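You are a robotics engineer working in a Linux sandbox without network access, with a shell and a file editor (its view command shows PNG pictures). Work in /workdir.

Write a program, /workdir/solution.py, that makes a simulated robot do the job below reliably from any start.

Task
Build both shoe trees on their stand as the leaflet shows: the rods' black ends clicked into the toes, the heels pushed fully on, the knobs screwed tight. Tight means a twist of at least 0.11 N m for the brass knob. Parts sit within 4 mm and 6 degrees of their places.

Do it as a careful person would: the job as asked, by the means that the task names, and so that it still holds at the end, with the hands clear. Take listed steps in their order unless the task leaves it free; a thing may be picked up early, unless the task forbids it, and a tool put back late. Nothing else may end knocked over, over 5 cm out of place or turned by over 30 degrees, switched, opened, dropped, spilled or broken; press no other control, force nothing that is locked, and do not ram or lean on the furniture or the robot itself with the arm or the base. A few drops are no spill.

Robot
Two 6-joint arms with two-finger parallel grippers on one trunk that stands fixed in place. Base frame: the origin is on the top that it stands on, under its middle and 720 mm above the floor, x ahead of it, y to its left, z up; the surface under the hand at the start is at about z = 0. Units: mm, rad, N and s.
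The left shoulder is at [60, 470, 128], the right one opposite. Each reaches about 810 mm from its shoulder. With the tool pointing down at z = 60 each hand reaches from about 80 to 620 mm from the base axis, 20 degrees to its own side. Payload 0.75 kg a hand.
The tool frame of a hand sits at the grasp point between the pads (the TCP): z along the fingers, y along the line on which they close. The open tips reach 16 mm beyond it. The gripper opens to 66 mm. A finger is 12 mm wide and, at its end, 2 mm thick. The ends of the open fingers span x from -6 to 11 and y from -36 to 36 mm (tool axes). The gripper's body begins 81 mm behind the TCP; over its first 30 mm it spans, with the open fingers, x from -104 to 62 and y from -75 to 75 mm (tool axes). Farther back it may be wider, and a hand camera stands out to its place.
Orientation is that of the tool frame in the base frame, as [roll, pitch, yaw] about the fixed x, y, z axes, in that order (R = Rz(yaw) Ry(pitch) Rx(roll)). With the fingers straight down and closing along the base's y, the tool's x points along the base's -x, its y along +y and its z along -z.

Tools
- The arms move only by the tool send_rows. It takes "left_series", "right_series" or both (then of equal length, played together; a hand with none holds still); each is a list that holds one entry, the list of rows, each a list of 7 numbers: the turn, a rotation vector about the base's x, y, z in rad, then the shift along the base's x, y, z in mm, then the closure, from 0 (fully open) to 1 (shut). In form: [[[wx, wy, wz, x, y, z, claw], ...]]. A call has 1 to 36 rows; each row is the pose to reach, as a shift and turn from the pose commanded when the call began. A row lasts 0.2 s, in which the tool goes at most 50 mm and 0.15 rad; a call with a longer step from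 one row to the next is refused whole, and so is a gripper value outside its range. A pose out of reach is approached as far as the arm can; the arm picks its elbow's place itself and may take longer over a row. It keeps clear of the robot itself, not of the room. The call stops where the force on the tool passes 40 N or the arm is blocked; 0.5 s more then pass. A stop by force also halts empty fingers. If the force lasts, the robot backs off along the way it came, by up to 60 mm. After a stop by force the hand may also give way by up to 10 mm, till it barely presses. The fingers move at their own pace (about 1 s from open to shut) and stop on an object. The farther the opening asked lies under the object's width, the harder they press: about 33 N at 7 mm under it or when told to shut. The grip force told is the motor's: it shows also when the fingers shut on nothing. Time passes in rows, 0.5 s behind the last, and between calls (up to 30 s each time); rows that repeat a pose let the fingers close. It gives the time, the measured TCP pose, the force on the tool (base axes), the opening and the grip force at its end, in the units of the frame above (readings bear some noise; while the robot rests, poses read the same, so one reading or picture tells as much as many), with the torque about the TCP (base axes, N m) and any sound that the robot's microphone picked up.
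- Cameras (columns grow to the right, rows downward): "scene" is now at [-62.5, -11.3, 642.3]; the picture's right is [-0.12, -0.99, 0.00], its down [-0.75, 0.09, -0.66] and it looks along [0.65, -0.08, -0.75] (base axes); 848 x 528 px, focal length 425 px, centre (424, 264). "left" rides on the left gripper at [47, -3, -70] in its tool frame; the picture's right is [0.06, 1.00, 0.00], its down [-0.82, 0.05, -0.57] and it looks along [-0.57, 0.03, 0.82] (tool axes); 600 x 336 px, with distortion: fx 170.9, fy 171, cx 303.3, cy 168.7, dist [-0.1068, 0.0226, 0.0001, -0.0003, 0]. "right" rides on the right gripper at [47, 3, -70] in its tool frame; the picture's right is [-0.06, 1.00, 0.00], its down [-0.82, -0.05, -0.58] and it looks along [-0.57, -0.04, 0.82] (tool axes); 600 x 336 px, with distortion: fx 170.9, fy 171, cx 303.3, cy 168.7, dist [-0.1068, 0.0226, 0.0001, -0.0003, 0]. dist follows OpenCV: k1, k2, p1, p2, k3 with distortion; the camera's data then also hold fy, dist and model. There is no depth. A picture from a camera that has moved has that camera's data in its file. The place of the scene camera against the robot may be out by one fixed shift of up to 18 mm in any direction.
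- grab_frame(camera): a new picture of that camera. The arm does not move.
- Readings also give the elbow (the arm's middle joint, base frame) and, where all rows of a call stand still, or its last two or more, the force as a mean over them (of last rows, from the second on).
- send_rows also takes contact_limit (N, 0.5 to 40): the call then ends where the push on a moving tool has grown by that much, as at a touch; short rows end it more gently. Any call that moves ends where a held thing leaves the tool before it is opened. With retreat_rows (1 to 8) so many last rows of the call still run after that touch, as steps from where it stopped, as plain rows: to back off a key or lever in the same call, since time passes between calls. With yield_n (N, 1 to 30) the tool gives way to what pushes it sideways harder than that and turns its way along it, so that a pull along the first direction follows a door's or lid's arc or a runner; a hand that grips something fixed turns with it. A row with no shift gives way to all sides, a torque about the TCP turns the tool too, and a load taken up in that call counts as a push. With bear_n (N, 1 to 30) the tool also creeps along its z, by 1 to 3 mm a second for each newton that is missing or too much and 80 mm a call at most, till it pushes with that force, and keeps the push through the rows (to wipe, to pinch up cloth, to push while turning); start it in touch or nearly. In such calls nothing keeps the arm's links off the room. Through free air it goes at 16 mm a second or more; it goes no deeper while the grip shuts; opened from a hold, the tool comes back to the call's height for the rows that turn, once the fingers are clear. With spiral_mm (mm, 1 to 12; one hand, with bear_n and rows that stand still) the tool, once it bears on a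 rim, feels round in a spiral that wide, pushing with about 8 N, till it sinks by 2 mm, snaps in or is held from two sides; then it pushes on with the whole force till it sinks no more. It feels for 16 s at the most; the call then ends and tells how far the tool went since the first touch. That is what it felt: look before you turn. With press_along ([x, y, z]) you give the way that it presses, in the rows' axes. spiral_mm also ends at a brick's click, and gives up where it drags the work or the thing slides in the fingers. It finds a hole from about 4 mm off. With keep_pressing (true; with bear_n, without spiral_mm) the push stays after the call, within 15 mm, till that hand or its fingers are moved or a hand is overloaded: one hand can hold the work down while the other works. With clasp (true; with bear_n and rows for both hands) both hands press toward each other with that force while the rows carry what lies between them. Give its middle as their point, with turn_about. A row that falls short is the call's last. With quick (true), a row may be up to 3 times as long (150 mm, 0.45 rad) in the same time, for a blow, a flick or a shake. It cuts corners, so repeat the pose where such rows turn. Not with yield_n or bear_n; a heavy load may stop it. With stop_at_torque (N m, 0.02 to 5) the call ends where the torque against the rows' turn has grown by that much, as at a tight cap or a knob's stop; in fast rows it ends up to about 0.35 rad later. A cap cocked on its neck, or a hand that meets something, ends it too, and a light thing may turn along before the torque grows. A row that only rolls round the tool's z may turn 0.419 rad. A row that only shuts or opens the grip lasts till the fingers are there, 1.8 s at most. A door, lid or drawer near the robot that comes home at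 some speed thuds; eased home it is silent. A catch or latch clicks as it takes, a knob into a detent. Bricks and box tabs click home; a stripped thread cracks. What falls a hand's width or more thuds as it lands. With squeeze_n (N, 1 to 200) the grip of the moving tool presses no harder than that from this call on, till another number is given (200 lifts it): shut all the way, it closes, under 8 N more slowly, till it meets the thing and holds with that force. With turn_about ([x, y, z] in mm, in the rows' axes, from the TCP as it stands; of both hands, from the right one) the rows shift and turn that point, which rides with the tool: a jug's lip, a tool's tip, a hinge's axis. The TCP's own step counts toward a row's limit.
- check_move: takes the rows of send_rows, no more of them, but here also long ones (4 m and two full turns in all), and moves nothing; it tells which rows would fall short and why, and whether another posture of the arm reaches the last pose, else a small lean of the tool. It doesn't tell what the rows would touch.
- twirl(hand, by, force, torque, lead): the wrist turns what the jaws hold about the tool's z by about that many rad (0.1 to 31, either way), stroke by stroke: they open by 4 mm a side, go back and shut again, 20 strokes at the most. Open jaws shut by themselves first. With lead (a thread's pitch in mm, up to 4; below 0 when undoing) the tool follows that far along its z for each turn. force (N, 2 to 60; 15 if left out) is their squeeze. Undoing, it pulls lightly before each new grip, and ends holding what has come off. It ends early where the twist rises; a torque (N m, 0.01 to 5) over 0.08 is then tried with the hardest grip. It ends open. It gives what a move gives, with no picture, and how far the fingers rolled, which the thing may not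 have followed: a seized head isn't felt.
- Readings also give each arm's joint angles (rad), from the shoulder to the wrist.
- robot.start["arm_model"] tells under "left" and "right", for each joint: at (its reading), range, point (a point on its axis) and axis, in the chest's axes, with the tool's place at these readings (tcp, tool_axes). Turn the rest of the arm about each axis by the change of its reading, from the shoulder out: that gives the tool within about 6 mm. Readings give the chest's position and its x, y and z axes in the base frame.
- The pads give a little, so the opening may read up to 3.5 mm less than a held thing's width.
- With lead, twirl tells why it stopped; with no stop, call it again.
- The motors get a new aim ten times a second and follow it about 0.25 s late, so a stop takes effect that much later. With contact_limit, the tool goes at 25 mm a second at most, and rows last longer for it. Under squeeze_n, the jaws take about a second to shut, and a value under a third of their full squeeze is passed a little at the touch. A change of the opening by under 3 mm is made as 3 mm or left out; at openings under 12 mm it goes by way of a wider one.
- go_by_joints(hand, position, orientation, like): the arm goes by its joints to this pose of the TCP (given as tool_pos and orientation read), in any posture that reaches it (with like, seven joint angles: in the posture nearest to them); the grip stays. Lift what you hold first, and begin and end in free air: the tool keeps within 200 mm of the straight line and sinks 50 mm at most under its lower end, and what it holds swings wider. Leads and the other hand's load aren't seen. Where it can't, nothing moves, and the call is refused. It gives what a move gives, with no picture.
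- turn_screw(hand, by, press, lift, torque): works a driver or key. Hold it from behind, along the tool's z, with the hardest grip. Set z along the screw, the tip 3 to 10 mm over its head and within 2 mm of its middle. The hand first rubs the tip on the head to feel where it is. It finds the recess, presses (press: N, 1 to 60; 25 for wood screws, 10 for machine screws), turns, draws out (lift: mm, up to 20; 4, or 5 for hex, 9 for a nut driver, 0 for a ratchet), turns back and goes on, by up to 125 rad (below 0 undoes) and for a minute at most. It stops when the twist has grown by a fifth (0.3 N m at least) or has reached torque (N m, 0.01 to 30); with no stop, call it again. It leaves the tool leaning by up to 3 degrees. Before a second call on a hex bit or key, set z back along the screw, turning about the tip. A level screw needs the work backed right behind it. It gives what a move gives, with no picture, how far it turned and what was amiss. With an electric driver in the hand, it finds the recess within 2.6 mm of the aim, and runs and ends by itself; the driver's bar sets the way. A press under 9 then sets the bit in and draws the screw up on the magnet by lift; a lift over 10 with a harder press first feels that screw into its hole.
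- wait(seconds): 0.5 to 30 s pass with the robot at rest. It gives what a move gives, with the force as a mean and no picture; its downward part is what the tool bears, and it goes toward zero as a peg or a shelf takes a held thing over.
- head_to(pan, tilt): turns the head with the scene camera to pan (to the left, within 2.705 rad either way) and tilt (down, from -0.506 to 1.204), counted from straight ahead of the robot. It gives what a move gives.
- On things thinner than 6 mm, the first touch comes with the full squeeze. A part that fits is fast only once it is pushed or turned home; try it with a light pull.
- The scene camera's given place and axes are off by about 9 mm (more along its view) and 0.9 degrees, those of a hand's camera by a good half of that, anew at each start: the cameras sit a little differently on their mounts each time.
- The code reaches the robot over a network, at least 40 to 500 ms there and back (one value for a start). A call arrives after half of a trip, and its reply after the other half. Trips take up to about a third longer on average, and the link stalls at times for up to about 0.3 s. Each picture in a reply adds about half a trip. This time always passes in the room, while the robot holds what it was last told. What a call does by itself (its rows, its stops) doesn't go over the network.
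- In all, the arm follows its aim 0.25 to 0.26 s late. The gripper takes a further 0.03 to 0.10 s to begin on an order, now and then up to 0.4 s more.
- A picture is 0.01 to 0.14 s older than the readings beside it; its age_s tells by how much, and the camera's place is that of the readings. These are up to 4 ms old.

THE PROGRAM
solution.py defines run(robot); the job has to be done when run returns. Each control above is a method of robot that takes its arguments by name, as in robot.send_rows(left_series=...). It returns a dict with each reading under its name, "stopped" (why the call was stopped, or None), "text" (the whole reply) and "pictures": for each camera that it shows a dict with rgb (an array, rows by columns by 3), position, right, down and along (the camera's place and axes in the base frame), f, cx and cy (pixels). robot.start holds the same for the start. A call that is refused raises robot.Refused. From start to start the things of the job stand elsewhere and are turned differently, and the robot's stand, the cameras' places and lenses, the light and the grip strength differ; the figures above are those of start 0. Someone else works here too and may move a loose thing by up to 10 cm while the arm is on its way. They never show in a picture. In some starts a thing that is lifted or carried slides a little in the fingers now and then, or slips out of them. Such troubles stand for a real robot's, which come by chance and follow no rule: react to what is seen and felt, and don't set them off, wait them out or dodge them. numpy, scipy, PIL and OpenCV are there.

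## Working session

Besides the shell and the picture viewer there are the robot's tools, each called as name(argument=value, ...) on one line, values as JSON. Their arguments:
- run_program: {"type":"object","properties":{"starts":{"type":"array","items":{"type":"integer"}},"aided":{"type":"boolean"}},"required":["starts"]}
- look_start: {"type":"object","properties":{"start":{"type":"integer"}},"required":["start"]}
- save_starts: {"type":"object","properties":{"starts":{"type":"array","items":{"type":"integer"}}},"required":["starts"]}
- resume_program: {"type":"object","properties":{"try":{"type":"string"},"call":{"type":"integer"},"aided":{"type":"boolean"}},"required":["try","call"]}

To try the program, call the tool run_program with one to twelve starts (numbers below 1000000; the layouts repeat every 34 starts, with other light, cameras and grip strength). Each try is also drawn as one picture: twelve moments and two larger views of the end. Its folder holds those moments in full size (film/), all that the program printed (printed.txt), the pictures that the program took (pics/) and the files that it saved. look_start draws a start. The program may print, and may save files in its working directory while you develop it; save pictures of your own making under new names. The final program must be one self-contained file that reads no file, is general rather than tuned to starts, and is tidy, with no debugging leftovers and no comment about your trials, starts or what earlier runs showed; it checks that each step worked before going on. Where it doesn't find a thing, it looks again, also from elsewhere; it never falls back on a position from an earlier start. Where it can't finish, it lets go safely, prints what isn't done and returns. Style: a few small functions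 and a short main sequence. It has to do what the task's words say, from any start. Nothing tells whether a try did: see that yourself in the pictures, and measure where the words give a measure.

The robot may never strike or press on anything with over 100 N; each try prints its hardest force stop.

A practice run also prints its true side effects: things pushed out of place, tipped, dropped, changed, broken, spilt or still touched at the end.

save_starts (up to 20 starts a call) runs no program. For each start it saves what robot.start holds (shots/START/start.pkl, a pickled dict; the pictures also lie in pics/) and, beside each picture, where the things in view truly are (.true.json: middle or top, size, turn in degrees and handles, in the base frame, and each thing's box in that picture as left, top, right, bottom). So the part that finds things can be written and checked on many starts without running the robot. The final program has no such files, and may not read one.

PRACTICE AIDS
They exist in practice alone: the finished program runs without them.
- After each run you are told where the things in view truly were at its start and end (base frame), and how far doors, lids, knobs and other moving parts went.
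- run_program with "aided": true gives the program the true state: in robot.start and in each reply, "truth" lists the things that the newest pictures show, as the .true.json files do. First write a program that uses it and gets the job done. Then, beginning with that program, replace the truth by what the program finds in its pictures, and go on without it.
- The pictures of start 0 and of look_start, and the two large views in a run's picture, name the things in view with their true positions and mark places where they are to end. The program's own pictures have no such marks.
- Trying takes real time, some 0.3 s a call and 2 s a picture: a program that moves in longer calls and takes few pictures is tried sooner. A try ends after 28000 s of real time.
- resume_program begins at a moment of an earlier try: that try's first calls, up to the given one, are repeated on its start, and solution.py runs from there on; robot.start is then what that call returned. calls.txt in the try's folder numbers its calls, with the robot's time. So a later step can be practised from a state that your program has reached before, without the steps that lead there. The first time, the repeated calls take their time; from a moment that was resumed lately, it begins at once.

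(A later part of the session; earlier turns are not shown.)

```bash
cd /workdir; cat src/f_find.py src/g_bench.py
```

```text
# ---------------------------------------------------------------- finding things

def fit_pose(picture, edges, T, cov, middle=(0, 0, 0), frame=np.eye(4)):
    """Refines a pose given in `frame`; `cov` is about the point `middle`, in that frame's axes."""
    pivot = shift(*apply(T, middle))
    before, after = inv(picture.pose) @ frame @ pivot, inv(pivot) @ T
    fit = Fit(picture, edges, lambda x: before @ twist(x) @ after, np.zeros(6), cov)
    fit.pose = pivot @ twist(fit.x) @ after
    return fit


def fit_part(picture, part, T, cov, frame=np.eye(4)):
    return fit_pose(picture, part.edges, T, cov, part.middle, frame)


def fit_stand(picture):
    """The stand's pose in the base frame, as the scene camera has it."""
    xs, ys = np.arange(100, 600, 2.0), np.arange(-500, 500, 2.0)
    pine = picture.maps[..., WOOD] - picture.maps[..., CEDAR] - picture.maps[..., BRASS]
    mask = cv2.morphologyEx(np.uint8(picture.from_above(pine, xs, ys, 25) > 0.4), cv2.MORPH_OPEN, np.ones((9, 9)))
    contours = cv2.findContours(mask, cv2.RETR_EXTERNAL, cv2.CHAIN_APPROX_NONE)[0]
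    if not contours:
        return None
    (v, u), _, angle = cv2.minAreaRect(max(contours, key=cv2.contourArea))
    guess = shift(xs[0] + 2 * u, ys[0] + 2 * v) @ turn(z=-((angle + 45) % 90 - 45))
    fits = [fit_pose(picture, stand_edges, shift(z=z) @ guess, spread((9, 1.5))) for z in (0, -15, 15)]
    fit = max(fits, key=lambda fit: fit.count)
    return fit.pose if fit.share > 0.5 else None


def find_stand(robot):
    for pan, tilt in (None, None), (0, 0.9), (0.3, 1), (-0.3, 1):
        if pan is not None:
            robot.head_to(pan=pan, tilt=tilt)
        T = fit_stand(grab(robot, 'scene'))
        if T is not None:
            return shift(*T[:2, 3]) @ turn(z=heading(T))
    raise Failed('the stand was not found')


def resting(part, rotation, spot):
    """The pose of a part that lies on the ground, turned so, with its middle over a spot."""
    T = pose(rotation=rotation[:3, :3]) @ shift(*-part.middle)
    return shift(spot[0], spot[1], ground(spot) - apply(T, part.body)[:, 2].min()) @ T


def spot_of(part, T):
    return apply(T, part.middle)


def nearest_first(part, poses, point):
    return sorted(poses, key=lambda T: norm(spot_of(part, T) - point))


def on_table(point):
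    return -290 < point[0] < 175 and abs(point[1]) < 600


def patches(picture, part):
    """Rough poses for the patches that have the part's colour and about its size."""
    mask = np.uint8(cv2.GaussianBlur(picture.maps[..., part.cue], (0, 0), 1) > 0.3) & picture.free
    _, labels, stats, middles = cv2.connectedComponentsWithStats(mask)
    spots = []
    for k in np.flatnonzero(stats[:, cv2.CC_STAT_AREA] > 20)[1:]:
        spot = picture.on_level(middles[k], 25)
        spot = picture.on_level(middles[k], ground(spot) + part.middle[2])
        shape = cv2.convexHull(np.float32(picture.project(apply(resting(part, np.eye(4), spot), part.body))))
        size = stats[k, cv2.CC_STAT_AREA] / max(cv2.contourArea(shape), 1)
        if on_table(spot) and 0.3 < size < 1.5:
            spots.append(spot)
        elif on_table(spot) and 1.5 <= size < 3.5:
            pixels = np.float32(np.argwhere(labels == k)[:, ::-1])
            halves = cv2.kmeans(pixels, 2, None, (cv2.TERM_CRITERIA_MAX_ITER, 10, 0), 2, cv2.KMEANS_PP_CENTERS)[2]
            spots += list(picture.on_level(halves, spot[2]))
    return [shift(*spot - part.middle) for spot in spots]


def rod_likeness(picture, poses):
    """How much the picture shows a bar with a black end at each of these poses."""
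    places = [(8, 5), (8, 14), (8, 28), (11, -110), *((11, y) for y in range(-6, -95, -11))]
    pattern = np.array([[(side * x, y, 0, 1) for side in (-1, 0, 1)] for x, y in places])
    pixels = picture.project(np.einsum('nij,psj->npsi', poses[:, :3], pattern))
    left, middle, right = np.moveaxis(picture.sample(picture.maps, pixels)[..., [BRIGHT, WOOD]], 2, 0)
    steel = np.median(middle[:, 4:], axis=1, keepdims=True)
    way = unit(steel - np.median(np.concatenate([left[:, 4:], right[:, 4:]], 1), axis=1, keepdims=True))
    stands_out = np.minimum(((middle - left) * way).sum(2), ((middle - right) * way).sum(2))
    bar = np.sort((stands_out * picture.sees(pixels).all(2))[:, 4:], axis=1)[:, 1:7].mean(1)
    ends = ((steel - middle[:, 3:4]) * way).sum(2)[:, 0]
    around = np.c_[(left + right)[:, :2, 0].mean(1) / 2, middle[:, 2, 0], steel[:, 0, 0] - 0.7]
    black = around.min(1) - middle[:, :2, 0].max(1)
    return np.minimum(bar, 2 * ends).clip(0) * black.clip(0) * (1 - steel[:, 0, 1]) * (1 - middle[:, 0, 1])


def bars(picture):
    """Rough poses for the rods: dark spots from which a bar leads away."""
    xs, ys = np.arange(-290, 175, 2.0), np.arange(-600, 300, 2.0)
    light = picture.from_above(picture.maps[..., BRIGHT], xs, ys, 23)
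    dark = cv2.GaussianBlur(light, (0, 0), 4) - cv2.GaussianBlur(light, (0, 0), 1.5)
    peaks = (dark > 0.05) & (dark == cv2.dilate(dark, np.ones((5, 5)))) & (cv2.erode(light, np.ones((7, 7))) > 0)
    turns = np.array([turn(z=yaw) @ shift(y=y) for yaw in range(0, 360, 3) for y in (-6, -11)])
    found = []
    for row, column in np.argwhere(peaks):
        poses = shift(xs[row], ys[column], 23) @ turns
        scores = rod_likeness(picture, poses)
        found.append((scores.max(), poses[scores.argmax()]))
    rods = []
    for score, T in sorted(found, key=lambda item: -item[0]):
        apart = [np.abs(apply(inv(other), spot_of(Rod, T)) - Rod.middle)[:2] > (15, 90) for other in rods]
        if score > 0.05 and on_table(spot_of(Rod, T)) and all(map(any, apart)):
            rods.append(T)
    return rods


def sightings(picture, part):
    return bars(picture) if part is Rod else patches(picture, part)


def overlap(picture, part, T):
    """How well the part's silhouette at a pose agrees with the patch of its colour (0 to 1)."""
    pixels = picture.project(apply(T, part.body))
    drawn = cv2.fillConvexPoly(np.zeros_like(picture.free), cv2.convexHull(np.int32(np.rint(pixels))), 1)
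    around = cv2.dilate(drawn, np.ones((15, 15))) & picture.free
    coloured = np.uint8(picture.maps[..., part.cue] > 0.3) & around
    return (drawn & coloured).sum() / max(((drawn | coloured) & around).sum(), 1)


def guesses(picture, part, rough):
    """The poses worth fitting for a part that was sighted roughly."""
    spot = spot_of(part, rough)
    if part is Rod:
        flanks = apply(rough, [[(x, y, 0) for y in range(-90, 0, 2)] for x in (-8, 8)])
        wood = picture.sample(picture.maps, picture.project(flanks))[..., WOOD]
        on_rests = ground(spot) == BOARD_TOP and (wood > 0.5).sum(1).min() >= 3
        return [shift(*picture.on_level(picture.project(spot), ground(spot) + (14 if on_rests else 5)) - spot) @ rough]
    poses = []
    for rest in part.rests:
        turns = [resting(part, turn(z=yaw) @ rest, spot) for yaw in range(0, 360, 20)]
        poses += sorted(turns, key=lambda T: -overlap(picture, part, T))[:5]
    return poses


def recognise(picture, part, rough):
    """Fits a part that was sighted roughly, lying flat or else leaning. Gives its pose, or None."""
    fits = []
    for guess in guesses(picture, part, rough):
        loose = fit_part(picture, part, guess, spread(((4, 4, 3), (5, 5, 8))))
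        fits.append(fit_part(picture, part, loose.pose, spread((2, 3))))
        flat = shift(*spot_of(part, loose.pose)[:2] - spot_of(part, guess)[:2]) @ guess
        yaw = np.degrees(step_between(guess, loose.pose)[5])
        flat = about(spot_of(part, flat), turn(z=yaw)) @ flat
        fits.append(fit_part(picture, part, flat, FLAT))
        fits[-1].share += 0.15
    fit = max(fits, key=lambda fit: fit.share * (fit.count > 25))
    note('best', fit)  # dev
    return fit.pose if fit.share > 0.65 and fit.count > 25 else None


def meeting(pictures, spots):
    """The point nearest to the lines of sight through a spot of each picture."""
    eyes = [picture.pose[:3, 3] for picture in pictures]
    across = [np.eye(3) - np.outer(ray, ray) for ray in unit(np.subtract(spots, eyes))]
    return np.linalg.solve(sum(across), sum(plane @ eye for plane, eye in zip(across, eyes)))


def recognise_knob(pictures, spots):
    """Tells from two low views how a knob lies. Gives its pose, or None."""
    spot = meeting(pictures, spots)
    guesses = [shift(*spot) @ rest @ shift(*-Knob.middle) for rest in Knob.rests]
    trials = [[fit_part(picture, Knob, T, spread((2, (0.2, 0.2, 6)))) for picture in pictures] for T in guesses]
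    fits = max(trials, key=lambda fits: sum(fit.share for fit in fits))
    note('knob shares', str(np.round([[fit.share for fit in fits] for fits in trials], 2).T.tolist()))  # dev
    if min(fit.share for fit in fits) < 0.55:
        return None
    between = stepped(fits[0].pose, step_between(fits[0].pose, fits[1].pose) / 2)
    return resting(Knob, between, meeting(pictures, [spot_of(Knob, fit.pose) for fit in fits]))


# ---------------------------------------------------------------- the bench

class Bench:
    """The two arms, calibrated to the stand, and what is known of the parts."""

    def __init__(self, robot):
        self.robot, self.stand, self.placed, self.loose = robot, find_stand(robot), {}, []
        self.arms = self.left, self.right = Arm(robot, 'left', self.stand), Arm(robot, 'right', self.stand)
        self.left.other, self.right.other = self.right, self.left
        self.pressed, self.back, self.sighted, self.hemmed_in, self.misses = None, LEAFLETS, [], [], 0
        self.knack = np.array([0.7, 0, -0.5])

    def park(self, arm):
        x, y, _ = arm.chain.shoulder
        goal = inv(self.stand) @ shift(x + 200, 0.6 * y, 290) @ hand(-np.sign(y) * 40)
        if norm(step_between(arm.pose, goal)[:3]) > 25:
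            arm.travel(goal)

    def masked(self, picture, spared=None):
        for (part, *_), T in self.placed.items():
            if part is not spared:
                picture.cover(part, T)
        return picture

    def anchor(self, moved):
        """Keeps the frame on the stand, which has moved so."""
        moved = shift(*moved[:2, 3]) @ turn(z=heading(moved))
        self.stand = self.stand @ moved
        for arm in self.arms:
            arm.calibration.foot_as_told = inv(moved) @ arm.calibration.foot_as_told

    def locate(self, arm):
        """Looks where the stand is now, since its board slides easily."""
        side = np.sign(arm.chain.shoulder[1])
        for _ in range(3):
            if self.view(arm, np.array([0, side * 70, STAND_TOP]), 230, -side * 90, 0.3):
                fit = fit_pose(self.masked(arm.look()), stand_edges, np.eye(4), spread(((6, 6, 0.2), (0.05, 0.05, 1))))
                if fit.share > 0.55:
                    return self.anchor(fit.pose)
            self.park(arm)
            self.anchor(inv(self.stand) @ find_stand(self.robot))
        raise Failed('the stand was lost from view')

    def clearance(self, tool, gap):
        """How far a hand keeps from the room, the robot's foot and the parts. Its tips may come near the ground."""
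        own = hand_points(gap)
        points = apply(tool, own)
        gaps = [self.back + 0.45 * points[:, 2] - points[:, 0], points[:, 1] - WALL - 20,
                (points[:, 2] - ground(points)) * np.where(own[:, 2] > 0, 30, 1),
                *(outside(points, box) for box in (FENCE, *CRADLES)),
                outside(apply(self.stand, points), [(-60, -50, 0), (65, 50, 90)])]
        things = [(part, T) for (part, *_), T in self.placed.items()] + self.loose
        return np.min(gaps + [outside(apply(inv(T), points), part.body) for part, T in things])

    def view(self, arm, spot, distance, facing=None, above=0.1, pitches=(0, -20, 20, -40), unlike=None):
        """Brings a hand's camera to bear on a spot, from whichever side it can, or from another than `unlike`."""
        yaws = [] if facing is None else [facing, facing + 180]
        yaws += list(arm.bearing(spot) + np.roll([0, 45, -45, 90, -90, 135, -135], -self.misses))
        for pitch in pitches:
            for yaw in yaws:
                goal = arm.viewing(spot, distance, hand(yaw, pitch), above)
                sight = unit(spot - apply(goal, arm.calibration.mount_as_told[:3, 3]))
                if ((unlike is None or sight @ unit(spot - unlike.pose[:3, 3]) < 0.85)
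                        and norm(arm.outward(goal[:3, 3])) > 170 and arm.reaches(goal)
                        and self.clearance(goal, 66) > 10 and arm.allows(arm.route(goal))):
                    arm.open()
                    arm.travel(goal)
                    return True
        return False

    def overviews(self, arms):
        """Pictures of the table: from the head, then from the hands."""
        for arm in arms * 2:
            picture = grab(self.robot, 'scene')
            stand = fit_stand(picture)
            picture.pose = inv(self.stand if stand is None else stand) @ picture.pose
            yield self.masked(picture)
            for x, y in (-130, 200), (50, 200), (50, 420), (-130, 420), (-130, 0), (30, 0):
                if self.view(self.use(arm, arms), np.array([x, np.sign(arm.chain.shoulder[1]) * y, 0]), 330):
                    yield self.masked(arm.look())
            self.park(arm)

    def use(self, arm, arms):
        """Gets the other arm out of the way of this one."""
        for other in arms:
            if other is not arm and other.pose[2, 3] < 280:
                self.park(other)
        return arm

    def close_up(self, arm, part, rough, unlike=None):
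        """Gives a close picture of a part that was sighted and its rough pose in it, following it if it has moved."""
        for _ in range(3):
            spot = spot_of(part, rough)
            how = {Rod: (175, heading(rough), 0.5), Knob: (150, None, 0.1, (27, 15, 0, -20))}.get(part, (190,))
            if not self.view(arm, spot, *how, unlike=unlike):
                break
            picture = self.masked(arm.look())
            near = nearest_first(part, sightings(picture, part), spot)
            if not near or norm(spot_of(part, near[0]) - spot) > 140:
                break
            rough = near[0]
            if norm(spot_of(part, rough) - spot) < 25:
                return picture, rough
        raise Failed(f'the {part.name} is not seen from near')

    def examine(self, arm, part, rough):
        """Looks closely at a part that was sighted and gives its pose."""
        picture, rough = self.close_up(arm, part, rough)
        if part is Knob:
            other, again = self.close_up(arm, part, rough, picture)
            T = recognise_knob([picture, other], [spot_of(part, rough), spot_of(part, again)])
        else:
            T = recognise(picture, part, rough)
        if T is None:
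            raise Failed(f'this is no {part.name}')
        picture.cover(part, T, 6)
        self.loose = [(kind, other) for kind in (Heel, Knob) for other in sightings(picture, kind)]
        return T

    def candidates(self, arms, part, toward, expected):
        yield from expected
        for picture in self.overviews(arms):
            self.sighted = nearest_first(part, sightings(picture, part), toward)[:4]
            yield from sorted(self.sighted, key=lambda T: sum(norm(spot_of(part, T) - spot) < 25 for spot in self.hemmed_in))

    def find(self, arms, part, toward, *expected):
        """Looks for a loose part, the nearest to a point first. Gives the arm that is at it, and its pose."""
        self.loose = []
        for rough in self.candidates(arms, part, toward, expected):
            arm = min(arms, key=lambda arm: norm(arm.outward(spot_of(part, rough) - (0, 50, 0))))
            with suppress(Failed):
                return arm, self.examine(self.use(arm, arms), part, rough)
            self.misses += 1
        raise Failed(f'no {part.name} was found')

    def room(self, arm, goal, gap):
        """The clearance of a hand that comes in to a pose, fingers first."""
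        way = goal, goal @ shift(z=-55)
        upright = goal[2, 2] < -0.6 and abs(goal[2, 1]) < 0.45
        return min(self.clearance(G, gap) for G in way) if upright and all(map(arm.reaches, way)) else -np.inf

    def choose(self, arm, part, T, grips, places):
        """The first of the places, with the first of the grips, for which the hand has room at both ends."""
        self.back = max(self.back, apply(T, part.body)[:, 0].max() + 2)
        rooms = [self.room(arm, T @ grip, part.opening) for grip in grips]
        for needed in 8, 3, -3:
            fitting = [grip for grip, room in zip(grips, rooms) if room > needed]
            for place in places:
                for grip in list(fitting):
                    if self.room(arm, place @ grip, part.opening) > needed:
                        nearer = shift(*-6 * unit(arm.outward(T[:3, 3])), -4) @ T @ grip
                        if arm.allows([*arm.route(T @ grip @ shift(z=-55)), nearer]):
                            return grip, place
                        fitting = [other for other in fitting if other is not grip]
        self.hemmed_in.append(spot_of(part, T))
        raise Failed(f'there is no room to take the {part.name}')

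    def take(self, arm, part, T, grip):
        """Takes hold of a part, watching that it stays where it was."""
        arm.set_gap(part.opening)
        arm.travel(T @ grip @ shift(z=-55))
        for back in 24, 10:
            fit = fit_part(self.masked(arm.look(), part), part, T, spread(((3, 3, 0.3), (0.3, 0.3, 2))))
            if fit.share < 0.3 or norm(step_between(T, fit.pose)[:3]) > 7:
                raise Failed(f'the {part.name} is no longer where it was')
            if part in (Heel, Knob):
                T = shift(*step_between(T, fit.pose)[:2]) @ T
            arm.move(T @ grip @ shift(z=-back), 10)
        arm.move(T @ grip, 10)
        arm.settle(T @ grip, 1.2)
        arm.set_gap(0)
        if abs(arm.gap + 1.5 - part.width) > 4:
            arm.set_gap(part.opening)
            raise Failed(f'the {part.name} was missed')
        arm.hold = Hold(arm, part, T)
        return arm.hold

    def press(self, x):
        """Presses a toe into its recess with the left fingertips, which also keeps the board from sliding."""
        arm = self.left
        if self.pressed != x:
            self.clear()
            self.locate(self.right)
            goal = shift(x, TOE_BACK + 80, RECESS_FLOOR + 31) @ hand(-90, 45) @ shift(-8, 0, -16)
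            arm.set_gap(0)
            arm.travel(shift(0, 6, 22) @ goal, 110)
            arm.move(shift(0, 2, 8) @ goal, 8)
            self.pressed = x
            arm.glide([shift(0, -1, -3) @ goal])
            arm.press(np.array([0, -5, -17]))

    def let_up(self):
        if self.pressed is not None:
            self.pressed = None
            self.left.relax()
            self.left.move(shift(0, 10, 55) @ self.left.pose)

    def clear(self):
        """Puts back what the hands hold and takes them away."""
        for arm in self.right, self.left:
            for attempt in range(3):
                with suppress(Failed, self.robot.Refused):
                    hold = arm.hold
                    if arm.holds and hold.origin is not None and attempt == 0:
                        hold.put_down(hold.origin, 75)
                    elif hold:
                        hold.release()
                    if arm is self.left:
                        self.let_up()
                    self.park(arm)
                    break


class Hold:
    """A part in a hand. `pose` is the part's pose in the tool's frame."""

    def __init__(self, arm, part, T):
        self.arm, self.part, self.origin = arm, part, T
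        held = inv(arm.pose) @ T
        across = np.abs(held[1, :2]).argmax()
        squared = np.cross(held[:3, across], (0, np.sign(held[1, across]), 0))
        if part in (Rod, Heel):
            held = about(spot_of(part, held), twist(np.r_[0, 0, 0, squared])) @ held
        self.pose = shift(y=-apply(held, part.body.min(0) / 2 + part.body.max(0) / 2)[1]) @ held
        self.seen = None if part in (Rod, Knob) else self.see(self.pose).pose

    @property
    def where(self):
        return self.arm.pose @ self.pose

    def tool(self, T):
        """Where the hand has to be for the part to be at a pose."""
        return T @ inv(self.pose)

    def see(self, guess):
        picture = self.arm.look()
        return fit_part(picture, self.part, guess, spread(((3, 0.5, 3), (0.7, 4, 0.7))), picture.tool)

    def feel(self):
        if not self.arm.holds:
            raise Failed(f'the {self.part.name} slipped out of the fingers')

    def follow(self):
        """Follows a slip in the fingers."""
        self.feel()
        fit = self.see(self.seen)
        if np.abs(apply(fit.pose, self.part.body) - apply(self.seen, self.part.body)).max() > 3:
            self.pose, self.seen = fit.pose @ inv(self.seen) @ self.pose, fit.pose

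    def follow_tip(self, picture, pivots):
        """Finds how far a rod has pivoted between the fingers, from where its tip is seen."""
        self.feel()
        pinch = apply(inv(self.pose), (3, 0, 8)) * (0, 1, 0)
        guesses = [self.pose @ about(pinch, turn(x=pivot)) for pivot in pivots]
        cov = spread((0.3, (0.1, 2, 0.7)))
        fits = [fit_pose(picture, Rod.tip_edges, guess, cov, pinch, picture.tool) for guess in guesses]
        fit = max(fits, key=lambda fit: fit.count)
        note('tip', fit, apply(inv(self.pose) @ fit.pose, (0, 20, 0)) - (0, 20, 0))  # dev
        if fit.share > 0.5:
            self.pose = fit.pose

    def carry(self, T, level):
        """Takes the part to a pose, with its underside passing at a level."""
        below = self.arm.pose[2, 3] - apply(self.where, self.part.body)[:, 2].min()
        self.arm.travel(self.tool(T), level + below)

    def put_down(self, T, level):
        self.carry(shift(z=35) @ T, level)
        if self.seen is not None:
            self.follow()
        self.arm.move(self.tool(shift(z=10) @ T), 10)
        self.arm.glide([self.tool(shift(z=-1) @ T)])
        self.arm.push(np.array([0, 0, -2]))
        note('put down', self.where)  # dev
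        self.release()

    def release(self):
        self.arm.relax()
        self.arm.set_gap(min(self.part.opening, 2 * self.part.width))
        self.arm.hold = None
        self.arm.move(self.arm.pose @ shift(z=-50))
```

```bash
cd /workdir; cat dev/hooks.py dev/go.py dev/lg.sh dev/pv.py dev/z1.py; cat /tmp/ed.py; cat dev/core.py
```

```text
# ======== development hooks ========
import pickle as _pk, traceback as _tb, os as _os, time as _tm
np.set_printoptions(precision=1, suppress=True, linewidth=200)
_OUT = open('log.txt', 'w'); _ST = dict(depth=0, calls=0, t=0., pics=[], robot=None)
def _f(v):
    if isinstance(v, np.ndarray) and v.shape == (4, 4):
        R = v[:3, :3]
        return '<%.1f %.1f %.1f | h%.1f z(%.1f %.1f %s)>' % (*v[:3, 3], heading(v), *np.degrees(np.arcsin(np.clip(R[:2, 2], -1, 1))), '+' if R[2, 2] > 0 else '-')
    if isinstance(v, Fit): return 'Fit(%.2f n%d %s %s)' % (v.share, v.count, _f(getattr(v, 'pose', '')), v.x * [1, 1, 1, 57.3, 57.3, 57.3] if len(v.x) == 6 else '')
    if isinstance(v, type): return v.__name__
    if isinstance(v, Arm): return v.name
    if isinstance(v, Picture): return 'pic%s' % getattr(v, 'n', '')
    if isinstance(v, (list, tuple)): return '[' + ' '.join(_f(x) for x in v[:8]) + ']'
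    if isinstance(v, np.ndarray): return str(v) if v.size <= 8 else 'arr'
    if isinstance(v, (float, np.floating)): return '%.2f' % v
    if isinstance(v, (int, str, bool, np.bool_, np.integer)) or v is None: return str(v)
    return ''
def note(*a): print('%d %.0fs' % (_ST['calls'], _ST['t']), ' ' * _ST['depth'] + ' '.join(_f(x) for x in a), file=_OUT, flush=True)
def _loud(e): note('   !', str(e))
_finit = Failed.__init__
Failed.__init__ = lambda s, *a: (Exception.__init__(s, *a), _loud(s))[0]
def _trace(owner, name, enter=False, extra=None):
    d = owner if isinstance(owner, dict) else None
    if (name not in d) if d is not None else not hasattr(owner, name): return
    fn = d[name] if d is not None else getattr(owner, name)
    def w(*a, **k):
        if enter: note('>', name, *a)
        _ST['depth'] += 1
        try: r = fn(*a, **k)
        finally: _ST['depth'] -= 1
        if not _ST.get('mute'): note(name, *(() if enter else a), '->', r, *(extra(a, k, r) if extra else ()))
        return r
    if d is not None: d[name] = w
    else: setattr(owner, name, w)
class _Proxy:
    def __init__(s, r): s._r = r; s.start = r.start; s.Refused = r.Refused
    def __getattr__(s, n):
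        fn = getattr(s._r, n)
        def w(**k):
            r = fn(**k)
            if n == 'check_move':
                _ST['calls'] += 1
                if 'short' in r['text']: note('  # check', r['text'][:110])
                return r
            _ST['calls'] += 1; _ST['t'] = r.get('time', _ST['t']); _ST['last'] = r
            opts = {a: b for a, b in k.items() if 'series' not in a}
            tail = [l for l in r['text'].split('\n') if l.strip() and not l.startswith(('time', 'left', 'right', 'chest', 'head', 'stops so far', 'hardest press'))]
            if n != 'grab_frame' and (r.get('stopped') or tail and tail != _ST.get('plain') or set(opts) - {'squeeze_n', 'seconds'}):
                note('  #', n, str(opts), 'STOP' if r.get('stopped') else '', ' / '.join(tail)[:400], str([a for a, b in r.items() if not a.startswith(('time', 'left', 'right', 'chest', 'head', 'text', 'stop', 'pictures', 'truth'))])[:200])
            if 'truth' in r: _ST['truth'] = r['truth']
            return r
        return w
_grab = grab
def grab(robot, camera):
    r = robot.grab_frame(camera=camera); d = r['pictures'][camera]; p = Picture(d); p.n = len(_ST['pics']); p.traces = []; p.cam = camera
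    _flush(); _ST['pics'].append(p); p.data = d; p.truth = r.get('truth'); return p
def _flush():
    for p in _ST['pics']:
        if p is not None:
            _pk.dump(dict(data=p.data, cam=p.cam, pose=p.pose, tool=getattr(p, 'tool', None), joints=getattr(p, 'joints', None), free=np.packbits(p.free), traces=p.traces[-4:], t=_ST['t'], truth=p.truth), open('p%03d.pkl' % p.n, 'wb'))
    _ST['pics'][:] = [None] * len(_ST['pics'])
_init = Fit.__init__
def _fit(s, picture, *a, **k):
    _init(s, picture, *a, **k)
    if hasattr(s, 'trace') and hasattr(picture, 'traces') and not _ST.get('mute'): picture.traces.append(s.trace)
Fit.__init__ = _fit
def _muted(name):
    if name not in globals(): return
    fn = globals()[name]
    def w(*a, **k):
        m = _ST.get('mute'); _ST['mute'] = True
        try: r = fn(*a, **k)
        finally: _ST['mute'] = m
        if name == 'recognise' and r is not None: fit_part(a[0], a[1], r, spread((.3, .3)))
        return r
    globals()[name] = w
def _where(a, k, r):
    arm = a[0]; e = step_between(a[1], arm.pose) * [1, 1, 1, 57.3, 57.3, 57.3]
    return 'err', e, 'F', np.array(_ST['last'].get(arm.name + '_force', [0.]), float), 'gap', arm.gap
_G = globals()
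for _n in ('recognise', 'fit_stand'): _muted(_n)
_muted('recognise_knob')
for _n in ('fit_part', 'sightings', 'recognise', 'recognise_knob', 'find_stand', 'rod_guesses'): _trace(_G, _n)
_trace(Bench, 'anchor')
for _n in ('calibrate', 'seat_toe', 'fit_rod', 'insert_rod', 'mount_heel', 'start_knob', 'tighten_knob', 'fetch_knob', 'true_up'): _trace(_G, _n, True)
for _n in ('move', 'settle'): _trace(Arm, _n, extra=_where)
_trace(Arm, 'set_gap', extra=lambda a, k, r: ('gap', a[0].gap, 'N', r[a[0].name + '_grip_force']))
if 0: _trace(Arm, 'press', extra=lambda a, k, r: (a[0].pose, 'F', np.array(_ST['last'].get(a[0].name + '_force', [0.]), float), 'gap', a[0].gap))
for _n in ('fit_stand', 'fit_fingers'): _trace(Calibration, _n)
for _n in ('find', 'take', 'examine', 'clear', 'press'): _trace(Bench, _n, True)
for _n in ('choose',): _trace(Bench, _n)
_send = Arm.send; _SENDS = []
def _s(self, aims, *a, **k):
    a0, q0 = self.aim, self.joints; r = _send(self, aims, *a, **k)
    _SENDS.append(dict(arm=self.name, call=_ST['calls'], a0=a0, q0=q0, aim=aims[-1], q=self.joints, doubt=self.doubt.copy(), sag=self.sag.copy(), F=r[self.name + '_force'], M=r[self.name + '_torque'], k=k, n=len(aims), gap=self.gap, J=self.chain.forward(self.joints, True)[1], lag0=self.lag(self.joints, 0), text=r['text']))
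    return r
Arm.send = _s
def _plain(o):
    if isinstance(o, (Bench, Arm, Chain, Calibration)): return {'__': type(o).__name__, **{k: _plain(v) for k, v in vars(o).items() if k not in ('robot', 'arms', 'hold', 'other')}}
    return o
def checkpoint(bench, name, **extra):
    d = _plain(bench); d['placed'] = {(k[0].__name__, *k[1:]): T for k, T in bench.placed.items()}; d['loose'] = []; d['extra'] = extra; d['time'] = _ST['t']
    _pk.dump(d, open('cp_%s.pkl' % name, 'wb')); note('CHECKPOINT', name, 'call', _ST['calls'])
def restore(robot, path):
    def build(d):
        o = object.__new__(_G[d['__']])
        for k, v in d.items(): setattr(o, k, build(v) if isinstance(v, dict) and '__' in v else v)
        return o
    b = build(_pk.load(open(path, 'rb'))); b.placed = {(_G[k[0]], *k[1:]): T for k, T in b.placed.items()}
    b.sighted, b.misses, b.hemmed_in = [], 0, []; b.left.snapped = b.right.snapped = False; vars(b).setdefault('knack', np.array([.7, 0, -.5]))
    b.robot = b.left.robot = b.right.robot = robot; b.arms = b.left, b.right; b.left.hold = b.right.hold = None; b.left.other, b.right.other = b.right, b.left
    return b
def truth(kind, T, picture=None):
    things = _ST.get('truth')
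    if not things: return
    things = things['things'] if isinstance(things, dict) else things
    stand = [t for t in things if t['name'] == 'shoe tree stand']
    if stand: _ST['stand'] = stand[0]
    stand = _ST.get('stand'); S = inv(shift(*stand['centre'][:2]) @ turn(z=(stand['yaw'] + 45) % 90 - 45))
    mine = apply(T, dict(rod=(0, -38, 0), heel=(0, 0, 26), knob=(0, 0, 11), toe=(0, 57.5, 26))[kind])
    near = sorted(((norm(apply(S, t['centre']) - mine), k) for k, t in enumerate(things) if kind in t['name']))
    if near:
        t = things[near[0][1]]; note('TRUTH', kind, 'true', apply(S, t['centre']), 'mine-true', mine - apply(S, t['centre']), 'yaw', t.get('yaw'), 'tilt', t.get('tilt'), 'stand', str(stand['centre']), stand['yaw'], T)
_run = run
def run(robot):
    try: (_G.get('dev_run') or _run)(_Proxy(robot))
    except Exception: note(_tb.format_exc()); print(_tb.format_exc()[-400:])
    _pk.dump(_SENDS, open('sends.pkl', 'wb')); _flush(); note('END cpu', _tm.process_time())

def resume(robot, pattern):
    import glob
    def off(path):
        d = _pk.load(open(path, 'rb'))
        return sum(norm(d[n]['told'][:3, 3] - robot.start[n + '_tool_pos']) for n in ('left', 'right')) + abs(d.get('time', 0) - robot.start['time'])
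    path = min(sorted(glob.glob('/workdir/runs/' + pattern), reverse=True), key=off)
    note('RESUMED', path, off(path)); return restore(robot, path), path
def dev_run(robot):
    if robot.start['time'] > 1:
        bench, path = resume(robot, '*/cp_*.pkl')
        left = int(path.split('cp_')[1][:-4]); todo = list(steps())[-left:]; count = COUNT[1]
    else:
        bench, todo, count = Bench(robot), list(steps()), COUNT[0]
    for _ in range(min(count, len(todo))):
        persist(bench, *todo[0][1:])
        todo.pop(0)
        checkpoint(bench, str(len(todo)))
    bench.clear()
COUNT = 5, 1
#!/bin/bash
# lg.sh run from-pattern grep-pattern
awk "/$2/{f=1} f" /workdir/runs/$1/log.txt | grep -E "${3:-.}" | sed -E 's/ arr//; s/ -> True//; s/  +/ /g' | cut -c1-${4:-210}
"""pv.py run n1 n2 ... [-c size] : sheet of logged pictures with fit traces"""
import sys; from core import *
def getpic(run,n):
    d=pickle.load(open(f'/workdir/runs/{run}/p{int(n):03d}.pkl','rb')); p=Picture(d['data']); p.pose=d['pose']; p.tool=d['tool']; p.joints=d['joints']; p.traces=d['traces']
    p.free=np.unpackbits(d['free'])[:p.free.size].reshape(p.free.shape); return p
if __name__=='__main__':
    a=sys.argv[1:]; size=None
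    if '-c' in a: k=a.index('-c'); size=int(a[k+1]); a=a[:k]+a[k+2:]
    ims=[];lab=[]
    for x in a:
        if '_start' in x: run=x; continue
        p=getpic(run,x); rgb=255*(np.clip(p.rgb,0,255)/255)**.8*(1-.15*(1-p.free[...,None])*np.array([1,1,0])); lab.append(x)
        if size:
            sc=max(1,round(400/size)); im=show(rgb,p.traces[-1:],sc); c=np.median(p.traces[-1][0],0) if p.traces else np.array([300,168])
            c=np.int32(np.clip(c,size/2,np.array(rgb.shape[1::-1])-size/2)*sc); h=size*sc//2; ims.append(im[c[1]-h:c[1]+h,c[0]-h:c[0]+h])
        else: ims.append(cv2.resize(show(rgb,p.traces,2),(750,420),interpolation=cv2.INTER_AREA))
    sheet(ims,min(len(ims),4 if size else 2),'/workdir/v/a.png',flip=False,labels=lab)
import sys; from pv import *
# z1.py run x0 y0 x1 y1 scale n...
run=sys.argv[1]; x0,y0,x1,y1,sc=map(int,sys.argv[2:7]); ims=[]; lab=[]
for a in sys.argv[7:]:
    if '_start' in a: run=a; continue
    p=getpic(run,a.rstrip('r')); rgb=255*(np.clip(p.data['rgb'] if hasattr(p,'data') else p.rgb,0,255)/255)**.7
    ims.append(show(rgb,[] if a.endswith('r') else p.traces[-1:],sc)[y0*sc:y1*sc,x0*sc:x1*sc]); lab.append(a)
sheet(ims,min(len(ims),max(1,1600//((x1-x0)*sc))),'/workdir/v/a.png',flip=False,labels=lab)
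import re
def sub(f,a,b,n=1):
    p='/workdir/src/'+f; s=open(p).read()
    assert s.count(a)>=1,(f,a)
    assert n==0 or s.count(a)==n,(f,a,s.count(a))
    open(p,'w').write(s.replace(a,b))
def between(f,a,b,new):
    p='/workdir/src/'+f; s=open(p).read(); i=s.index(a); j=s.index(b,i)
    open(p,'w').write(s[:i]+new+s[j:])
import glob,sys,pickle
sys.path.insert(0,'/workdir/dev')
from sheet import *
_src={f.split('/')[-1]:open(f).read() for f in sorted(glob.glob('/workdir/src/*.py'))}
for k in sorted(_src): exec(compile(_src[k],k,'exec'))
np.set_printoptions(precision=2,suppress=True,linewidth=170)
def reading(r,n): return pose(r[n+'_tool_pos'],Rotation.from_euler('xyz',r[n+'_orientation']).as_matrix())
def show(rgb,traces,sc=2):
    im=cv2.resize(np.uint8(np.clip(rgb,0,255)),None,fx=sc,fy=sc,interpolation=cv2.INTER_CUBIC)
    for px,found,good in traces:
        for u,g in zip(px,good):
            if np.abs(u).max()<3000: cv2.circle(im,tuple(np.int32((u+.5)*sc*16-8)),10,(0,255,0) if g else (255,0,0),-1,cv2.LINE_AA,4)
    return im
def oldmask(p,gap):
    h=(gap-66)*.86
    p.hide([(0,168),(130,168),(238-h,136),(252-h,138),(210-h*1.8,275),(170-h*2,336),(0,336)],6); p.hide([(600,170),(470,175),(360+h,138),(348+h,142),(385+h*1.8,285),(420+h*2,336),(600,336)],6)
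def replay(run,name,stand=shift(345,-25,0),verbose=False):
    s,L=load(run); ch=Chain(s['arm_model'][name],np.array([0,0,128.]))
    mount=inv(reading(s,name))@Picture(s['pictures'][name]).pose; cal=Calibration(ch,mount,stand); out={}
    for rnd in (0,1):
      if rnd: cal.cov=cal.cov*9+Calibration(ch,mount,stand).cov*.002
      for i,l in enumerate(L):
        if l['cam']!=name: continue
        p=Picture(l['pic']); q=ch.inverse(p.pose@inv(mount),l['q']); p.gap=l['r'][name+'_finger_gap']; oldmask(p,p.gap)
        p.free[cv2.dilate(p.maps[...,CEDAR],np.ones((5,5)))>.7]=0
        before=cal.camera(q); p.joints=q
        f=cal.fit_stand(p); p.pose=cal.camera(q); p.fit=f; p.q=q; p.tool=cal.tool(q)
        p.free[:]=1; oldmask(p,p.gap)
        if verbose and not rnd: print(i,round(f.share,2),f.count,step_between(before,p.pose)*[1,1,1,57,57,57])
        out[i]=p
    return cal,out
```

```bash
cd /workdir; ls runs/024_start62 | grep -v '^p[0-9]' ; dev/lg.sh 024_start62 "CHECKPOINT 6" "KNOB|PULL|STROKE|TREE|TRUED|TRUTH|SEAT|MISHAP|!|#|set_gap|settle|stud" 230 | head -110
```

```text
calls.txt
cp_10.pkl
cp_11.pkl
cp_12.pkl
cp_13.pkl
cp_14.pkl
cp_5.pkl
cp_6.pkl
cp_7.pkl
cp_8.pkl
cp_9.pkl
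film
film.png
log.txt
pics
printed.txt
sends.pkl
solution.py
530 1162s set_gap left 66 -> gap 66.00 N 0.00
551 1215s TRUTH knob true [-86. 273. 20.] mine-true [-0.4 0.9 0. ] yaw 66.00 tilt 0 stand [341.0, 23.0, 29.0] -90.00 <-86.4 273.9 9.0 | h-1.6 z(0.0 0.0 +)>
553 1222s set_gap left 46 -> gap 46.00 N 0.00
562 1240s settle left <-83.2 274.2 36.0 | h-1.6 z(-0.0 -0.0 -)> 1.20 err [-1. 0.2 0.5 -0.1 0. -0.2] F [1. 1.7 6.6] gap 46.00
563 1241s set_gap left 0 -> gap 21.80 N 32.90
571 1258s set_gap left 46 -> gap 45.50 N 0.00
583 1287s TRUTH knob true [-172. -27. 11.] mine-true [-1. -0.5 0. ] yaw 72.00 tilt 0 stand [341.0, 23.0, 29.0] -90.00 <-173.0 -27.5 0.0 | h0.3 z(-0.0 0.0 +)>
585 1291s set_gap right 46 -> gap 46.00 N 0.20
594 1314s settle right <-172.9 -27.3 20.0 | h0.3 z(0.0 -0.0 -)> 1.20 err [-0.1 -0.5 -0.4 -0.2 -0. 0. ] F [0.9 4.6 5.7] gap 46.00
595 1316s set_gap right 0 -> gap 21.60 N 33.30
599 1335s # go_by_joints {'hand': 'right', 'position': [387.91638624189613, -52.40256980472472, 139.9655148276616], 'like': [0.8868485924336529, 0.6121561736798946, 0.0, 0.959561666653234, 0.048631721944863975, 1.5205677807502203,
601 1336s stud Fit(0.64 n16 <53.8 -81.4 32.5 | h1.1 z(-0.1 0.1 +)> [ 1. -0.4 -0. 0. 0. -0. ])
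601 1336s TRUTH heel true [ 53. -82. 58.] mine-true [0.7 0.7 0.5] yaw -89.00 tilt 0 stand [341.0, 23.0, 29.0] -90.00 <53.8 -81.4 32.5 | h1.1 z(-0.1 0.1 +)>
604 1342s KNOB [0 0] <0.2 1.0 51.2 | h-149.2 z(-0.5 -0.3 +)> [4.20 4.90 9.40] 21.60
605 1342s TRUTH knob true [ 56. -80. 95.] mine-true [-2.2 -0.4 -0.4] yaw -75.00 tilt 1 stand [341.0, 23.0, 29.0] -90.00 <53.9 -80.4 83.6 | h-148.1 z(-0.6 -0.2 +)>
607 1352s KNOB rolled <2.1 -0.9 51.2 | h-108.5 z(-0.7 -0.1 +)> [-1.80 -2.60 6.80] [-0.04 -0.16 0.12] 21.60
611 1356s PULL [ 2.6 -5.4 4.6] Fit(0.79 n41 <52.5 -81.0 31.5 | h0.8 z(-0.6 0.2 +)> [ 0.1 0. -0.8 -0.1 -0.4 -0.1]) Fit(0.42 n19 <55.7 -86.1 36.2 | h-0.8 z(-3.3 0.5 +)> [-0.3 0.5 -0.8 -0.5 -3.1 -1.7])
611 1356s TRUTH heel true [ 53. -82. 58.] mine-true [-0.8 1. 0.3] yaw -89.00 tilt 0 stand [341.0, 24.0, 29.0] -90.00 <52.2 -81.0 32.3 | h0.9 z(-0.1 0.0 +)>
615 1377s # go_by_joints {'hand': 'right', 'position': [391.40368205128027, -51.91974817550155, 140.9831868834229], 'like': [0.8934024648105737, 0.6147872546787848, 0.0, 0.9513054929110486, 0.019058048720796448, 1.5158537415226463
617 1378s stud Fit(1.00 n19 <54.1 -81.5 32.4 | h0.8 z(-0.1 0.1 +)> [ 1.3 -0.6 -0. 0. 0. 0. ])
617 1378s TRUTH heel true [ 53. -82. 58.] mine-true [1.1 0.5 0.4] yaw -89.00 tilt 0 stand [341.0, 24.0, 29.0] -90.00 <54.1 -81.5 32.4 | h0.8 z(-0.1 0.1 +)>
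620 1383s KNOB [0 0] <1.0 0.0 51.6 | h-149.2 z(-0.3 -0.2 +)> [16.90 19.60 6.10] 21.60
621 1383s TRUTH knob true [ 57. -82. 95.] mine-true [-2. 0.6 -0. ] yaw -75.00 tilt 0 stand [341.0, 24.0, 29.0] -90.00 <55.0 -81.4 84.0 | h-148.4 z(-0.4 -0.1 +)>
623 1393s KNOB rolled <-1.2 1.5 53.1 | h-109.0 z(-0.4 -0.7 +)> [13.10 15.50 3.30] [-0.24 0.33 -0.01] 21.60
627 1397s PULL [ 1.7 -3.9 3.6] Fit(0.84 n41 <53.5 -80.3 31.4 | h1.3 z(-0.5 0.2 +)> [ 0.4 0.3 -0.9 -0. -0.2 -0. ]) Fit(0.43 n19 <55.0 -86.2 35.5 | h0.6 z(-2.7 2.9 +)> [-0.7 -0.7 -0.5 -2.7 -2.5 -0.6])
627 1397s TRUTH heel true [ 54. -82. 58.] mine-true [-1.1 1.4 0.3] yaw -89.00 tilt 0 stand [341.0, 24.0, 29.0] -90.00 <53.0 -80.6 32.3 | h1.3 z(-0.2 0.1 +)>
631 1418s # go_by_joints {'hand': 'right', 'position': [394.0406936251935, -52.373439601252784, 138.2400075176074], 'like': [0.8915507498228825, 0.6228542386724875, 0.0, 0.9462498840844109, 0.01229265414392849, 1.5148530296871254,
633 1420s stud Fit(0.88 n14 <54.8 -80.9 32.4 | h1.2 z(-0.2 0.2 +)> [ 1. -0.7 -0. 0. 0. -0. ])
633 1420s TRUTH heel true [ 54. -82. 58.] mine-true [0.7 1.1 0.4] yaw -89.00 tilt 0 stand [341.0, 24.0, 29.0] -90.00 <54.8 -80.9 32.4 | h1.2 z(-0.2 0.2 +)>
636 1425s KNOB [2 0] <1.8 -0.1 51.5 | h-149.9 z(0.0 -0.2 +)> [17.30 20.10 5.60] 21.60
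637 1425s TRUTH knob true [ 59. -82. 95.] mine-true [-2.6 1.1 -0.1] yaw -75.00 tilt 1 stand [341.0, 24.0, 29.0] -90.00 <56.4 -80.9 83.9 | h-148.7 z(-0.1 -0.1 +)>
639 1435s KNOB rolled <0.3 1.4 53.5 | h-109.3 z(-0.2 -0.8 +)> [-0.50 0.00 -4.50] [0.24 -0.34 0.04] 21.60
643 1438s PULL [ 0.7 -4.3 3.2] Fit(0.83 n40 <53.2 -80.6 31.5 | h1.0 z(-0.6 0.3 +)> [-0.1 0. -0.7 -0.1 -0.4 -0.2]) Fit(0.43 n19 <54.1 -86.2 35.1 | h0.9 z(-1.9 2.3 +)> [-0.4 -0.5 -0.5 -2.1 -1.6 -0.3])
643 1438s TRUTH heel true [ 54. -82. 58.] mine-true [-1. 1.5 0.2] yaw -89.00 tilt 0 stand [341.0, 24.0, 29.0] -90.00 <53.2 -80.6 32.2 | h1.2 z(-0.3 0.2 +)>
647 1460s # go_by_joints {'hand': 'right', 'position': [391.1604676331728, -51.6494285257634, 136.78296655230793], 'like': [0.8961706626654009, 0.6206662620968882, 0.0, 0.9547893659359135, 0.013450023176519148, 1.5123504955478293,
649 1461s stud Fit(0.78 n18 <54.9 -81.0 32.3 | h1.3 z(-0.2 0.2 +)> [ 1.2 -0.7 -0. 0. 0. 0. ])
649 1461s TRUTH heel true [ 54. -82. 58.] mine-true [0.8 1.1 0.3] yaw -89.00 tilt 0 stand [341.0, 24.0, 29.0] -90.00 <54.9 -81.0 32.3 | h1.3 z(-0.2 0.2 +)>
652 1466s KNOB [-2 0] <-2.3 0.3 50.0 | h-149.7 z(-0.1 -0.0 +)> [13.40 17.00 8.20] 21.60
653 1466s TRUTH knob true [ 55. -81. 94.] mine-true [-2.6 0.4 -0.7] yaw -75.00 tilt 1 stand [341.0, 24.0, 29.0] -90.00 <52.5 -80.6 82.3 | h-148.4 z(-0.4 0.2 +)>
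655 1476s KNOB rolled <-3.2 -0.5 48.9 | h-108.9 z(-0.1 0.2 +)> [2.50 2.70 0.90] [-0.32 0.07 0.08] 21.60
659 1480s PULL [-0.2 -2.4 4.2] Fit(0.43 n20 <52.3 -82.6 32.9 | h1.0 z(-0.2 0.5 +)> [-0.1 -1.9 0.7 -0.3 0.1 0.9]) Fit(0.84 n38 <52.8 -83.5 35.8 | h0.6 z(-1.0 0.3 +)> [ 0.2 -0.4 -0.6 -0.1 -0.7 0.5])
659 1480s TRUTH heel true [ 53. -85. 62.] mine-true [-0.7 4.5 -3.9] yaw -89.00 tilt 1 stand [341.0, 24.0, 29.0] -90.00 <52.4 -80.6 32.1 | h0.1 z(-0.3 0.2 +)>
663 1487s set_gap right 46 -> gap 46.40 N 0.10
665 1489s # check right hand would fall short: row 4 (row 4: joint 6 at its end (1 is at the shoulder); short by 8.0 mm and 2.56
667 1490s set_gap right 66 -> gap 66.00 N 0.00
672 1505s TREE <50.4 13.8 26.6 | h0.9 z(-0.0 -0.1 +)> <51.2 -83.8 32.3 | h1.3 z(0.0 0.1 +)> 1.17 1.15
672 1505s TRUTH heel true [ 52. -83. 58.] mine-true [-0.8 -0.8 0.3] yaw -89.00 tilt 0 stand [341.0, 24.0, 29.0] -90.00 <51.2 -83.8 32.3 | h1.3 z(0.0 0.1 +)>
673 1507s set_gap right 46 -> gap 46.00 N 0.00
676 1517s # go_by_joints {'hand': 'right', 'position': [388.45535384809443, -50.78196968867566, 144.64357833038477], 'like': [0.899164427657801, 0.6028052889452504, 0.0, 0.960228305127787, 0.01877202107817113, 1.510800968342809, -
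681 1524s settle right <50.0 -80.5 96.6 | h-148.2 z(-0.0 -0.0 -)> 0.80 err [ 0.2 0.7 0.2 0.4 -0.1 0.4] F [13.3 16.6 2.5] gap 46.00
683 1527s set_gap right 0 -> gap 20.20 N 33.20
684 1537s # send_rows {'stop_at_torque': 0.16} []
685 1544s # send_rows {'stop_at_torque': 0.16} []
685 1544s STROKE 319.65 [ 0.7 -0.6 2.8] [8.20 9.80 0.90] [-0.6, 0.23, 0.07] 19.60
686 1545s set_gap right 40 -> gap 39.60 N 0.00
692 1559s settle right <50.0 -80.5 96.6 | h-148.2 z(-0.0 -0.0 -)> 0.80 err [ 0.2 -0.6 -0.3 0.1 -0.2 0.1] F [-0.3 -1.5 -1.5] gap 39.60
694 1563s set_gap right 0 -> gap 20.20 N 33.20
695 1573s # send_rows {'stop_at_torque': 0.16} []
696 1579s # send_rows {'stop_at_torque': 0.16} []
696 1579s STROKE 639.73 [-1.4 -0.1 2.5] [-2.70 -2.20 -1.10] [-0.18, 0.23, 0.06] 20.20
697 1581s set_gap right 40 -> gap 40.30 N 0.10
708 1600s settle right <50.0 -80.5 96.6 | h-148.2 z(-0.0 -0.0 -)> 0.80 -> False err [-0. -0.2 -1.3 -0.2 0. -0.2] F [11.3 14.9 2.8] gap 40.30
710 1603s set_gap right 0 -> gap 20.70 N 33.20
711 1614s # send_rows {'stop_at_torque': 0.16} []
712 1621s # send_rows {'stop_at_torque': 0.16} []
712 1621s STROKE 959.88 [ 0.7 -0. 2.2] [-0.60 0.70 -1.40] [-0.03, 0.09, 0.02] 19.80
713 1622s set_gap right 40 -> gap 39.80 N 0.00
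717 1634s settle right <50.0 -80.5 96.6 | h-148.2 z(-0.0 -0.0 -)> 0.80 err [-0.1 -0.4 0.1 0.1 -0. 0.1] F [ 1.4 3.1 -0.4] gap 39.80
719 1637s set_gap right 0 -> gap 20.00 N 33.00
720 1645s # send_rows {'stop_at_torque': 0.16} []
721 1652s # send_rows {'stop_at_torque': 0.16} []
721 1652s STROKE 1279.64 [0.4 1.2 3. ] [9.50 11.20 4.30] [-0.3, 0.19, 0.07] 20.00
722 1653s set_gap right 40 -> gap 40.00 N 0.00
733 1672s settle right <50.0 -80.5 96.6 | h-148.2 z(-0.0 -0.0 -)> 0.80 -> False err [-1.4 0.5 -1.8 0.1 -0.3 0.3] F [ 8.1 10.7 3.2] gap 40.00
735 1676s set_gap right 0 -> gap 0.00 N 25.50
736 1677s set_gap right 46 -> gap 46.40 N 0.10
736 1677s ! the knob is not on its stud
736 1677s MISHAP the knob is not on its stud
741 1692s set_gap right 66 -> gap 66.00 N 0.00
745 1699s ! the heel is not seen on the stand
745 1699s MISHAP the heel is not seen on the stand
751 1710s ! the heel is not seen on the stand
751 1710s MISHAP the heel is not seen on the stand
757 1723s ! the heel is not seen on the stand
757 1723s MISHAP the heel is not seen on the stand
763 1735s ! the heel is not seen on the stand
763 1735s MISHAP the heel is not seen on the stand
769 1746s ! the heel is not seen on the stand
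769 1746s MISHAP the heel is not seen on the stand
775 1758s ! the heel is not seen on the stand
775 1758s MISHAP the heel is not seen on the stand
```

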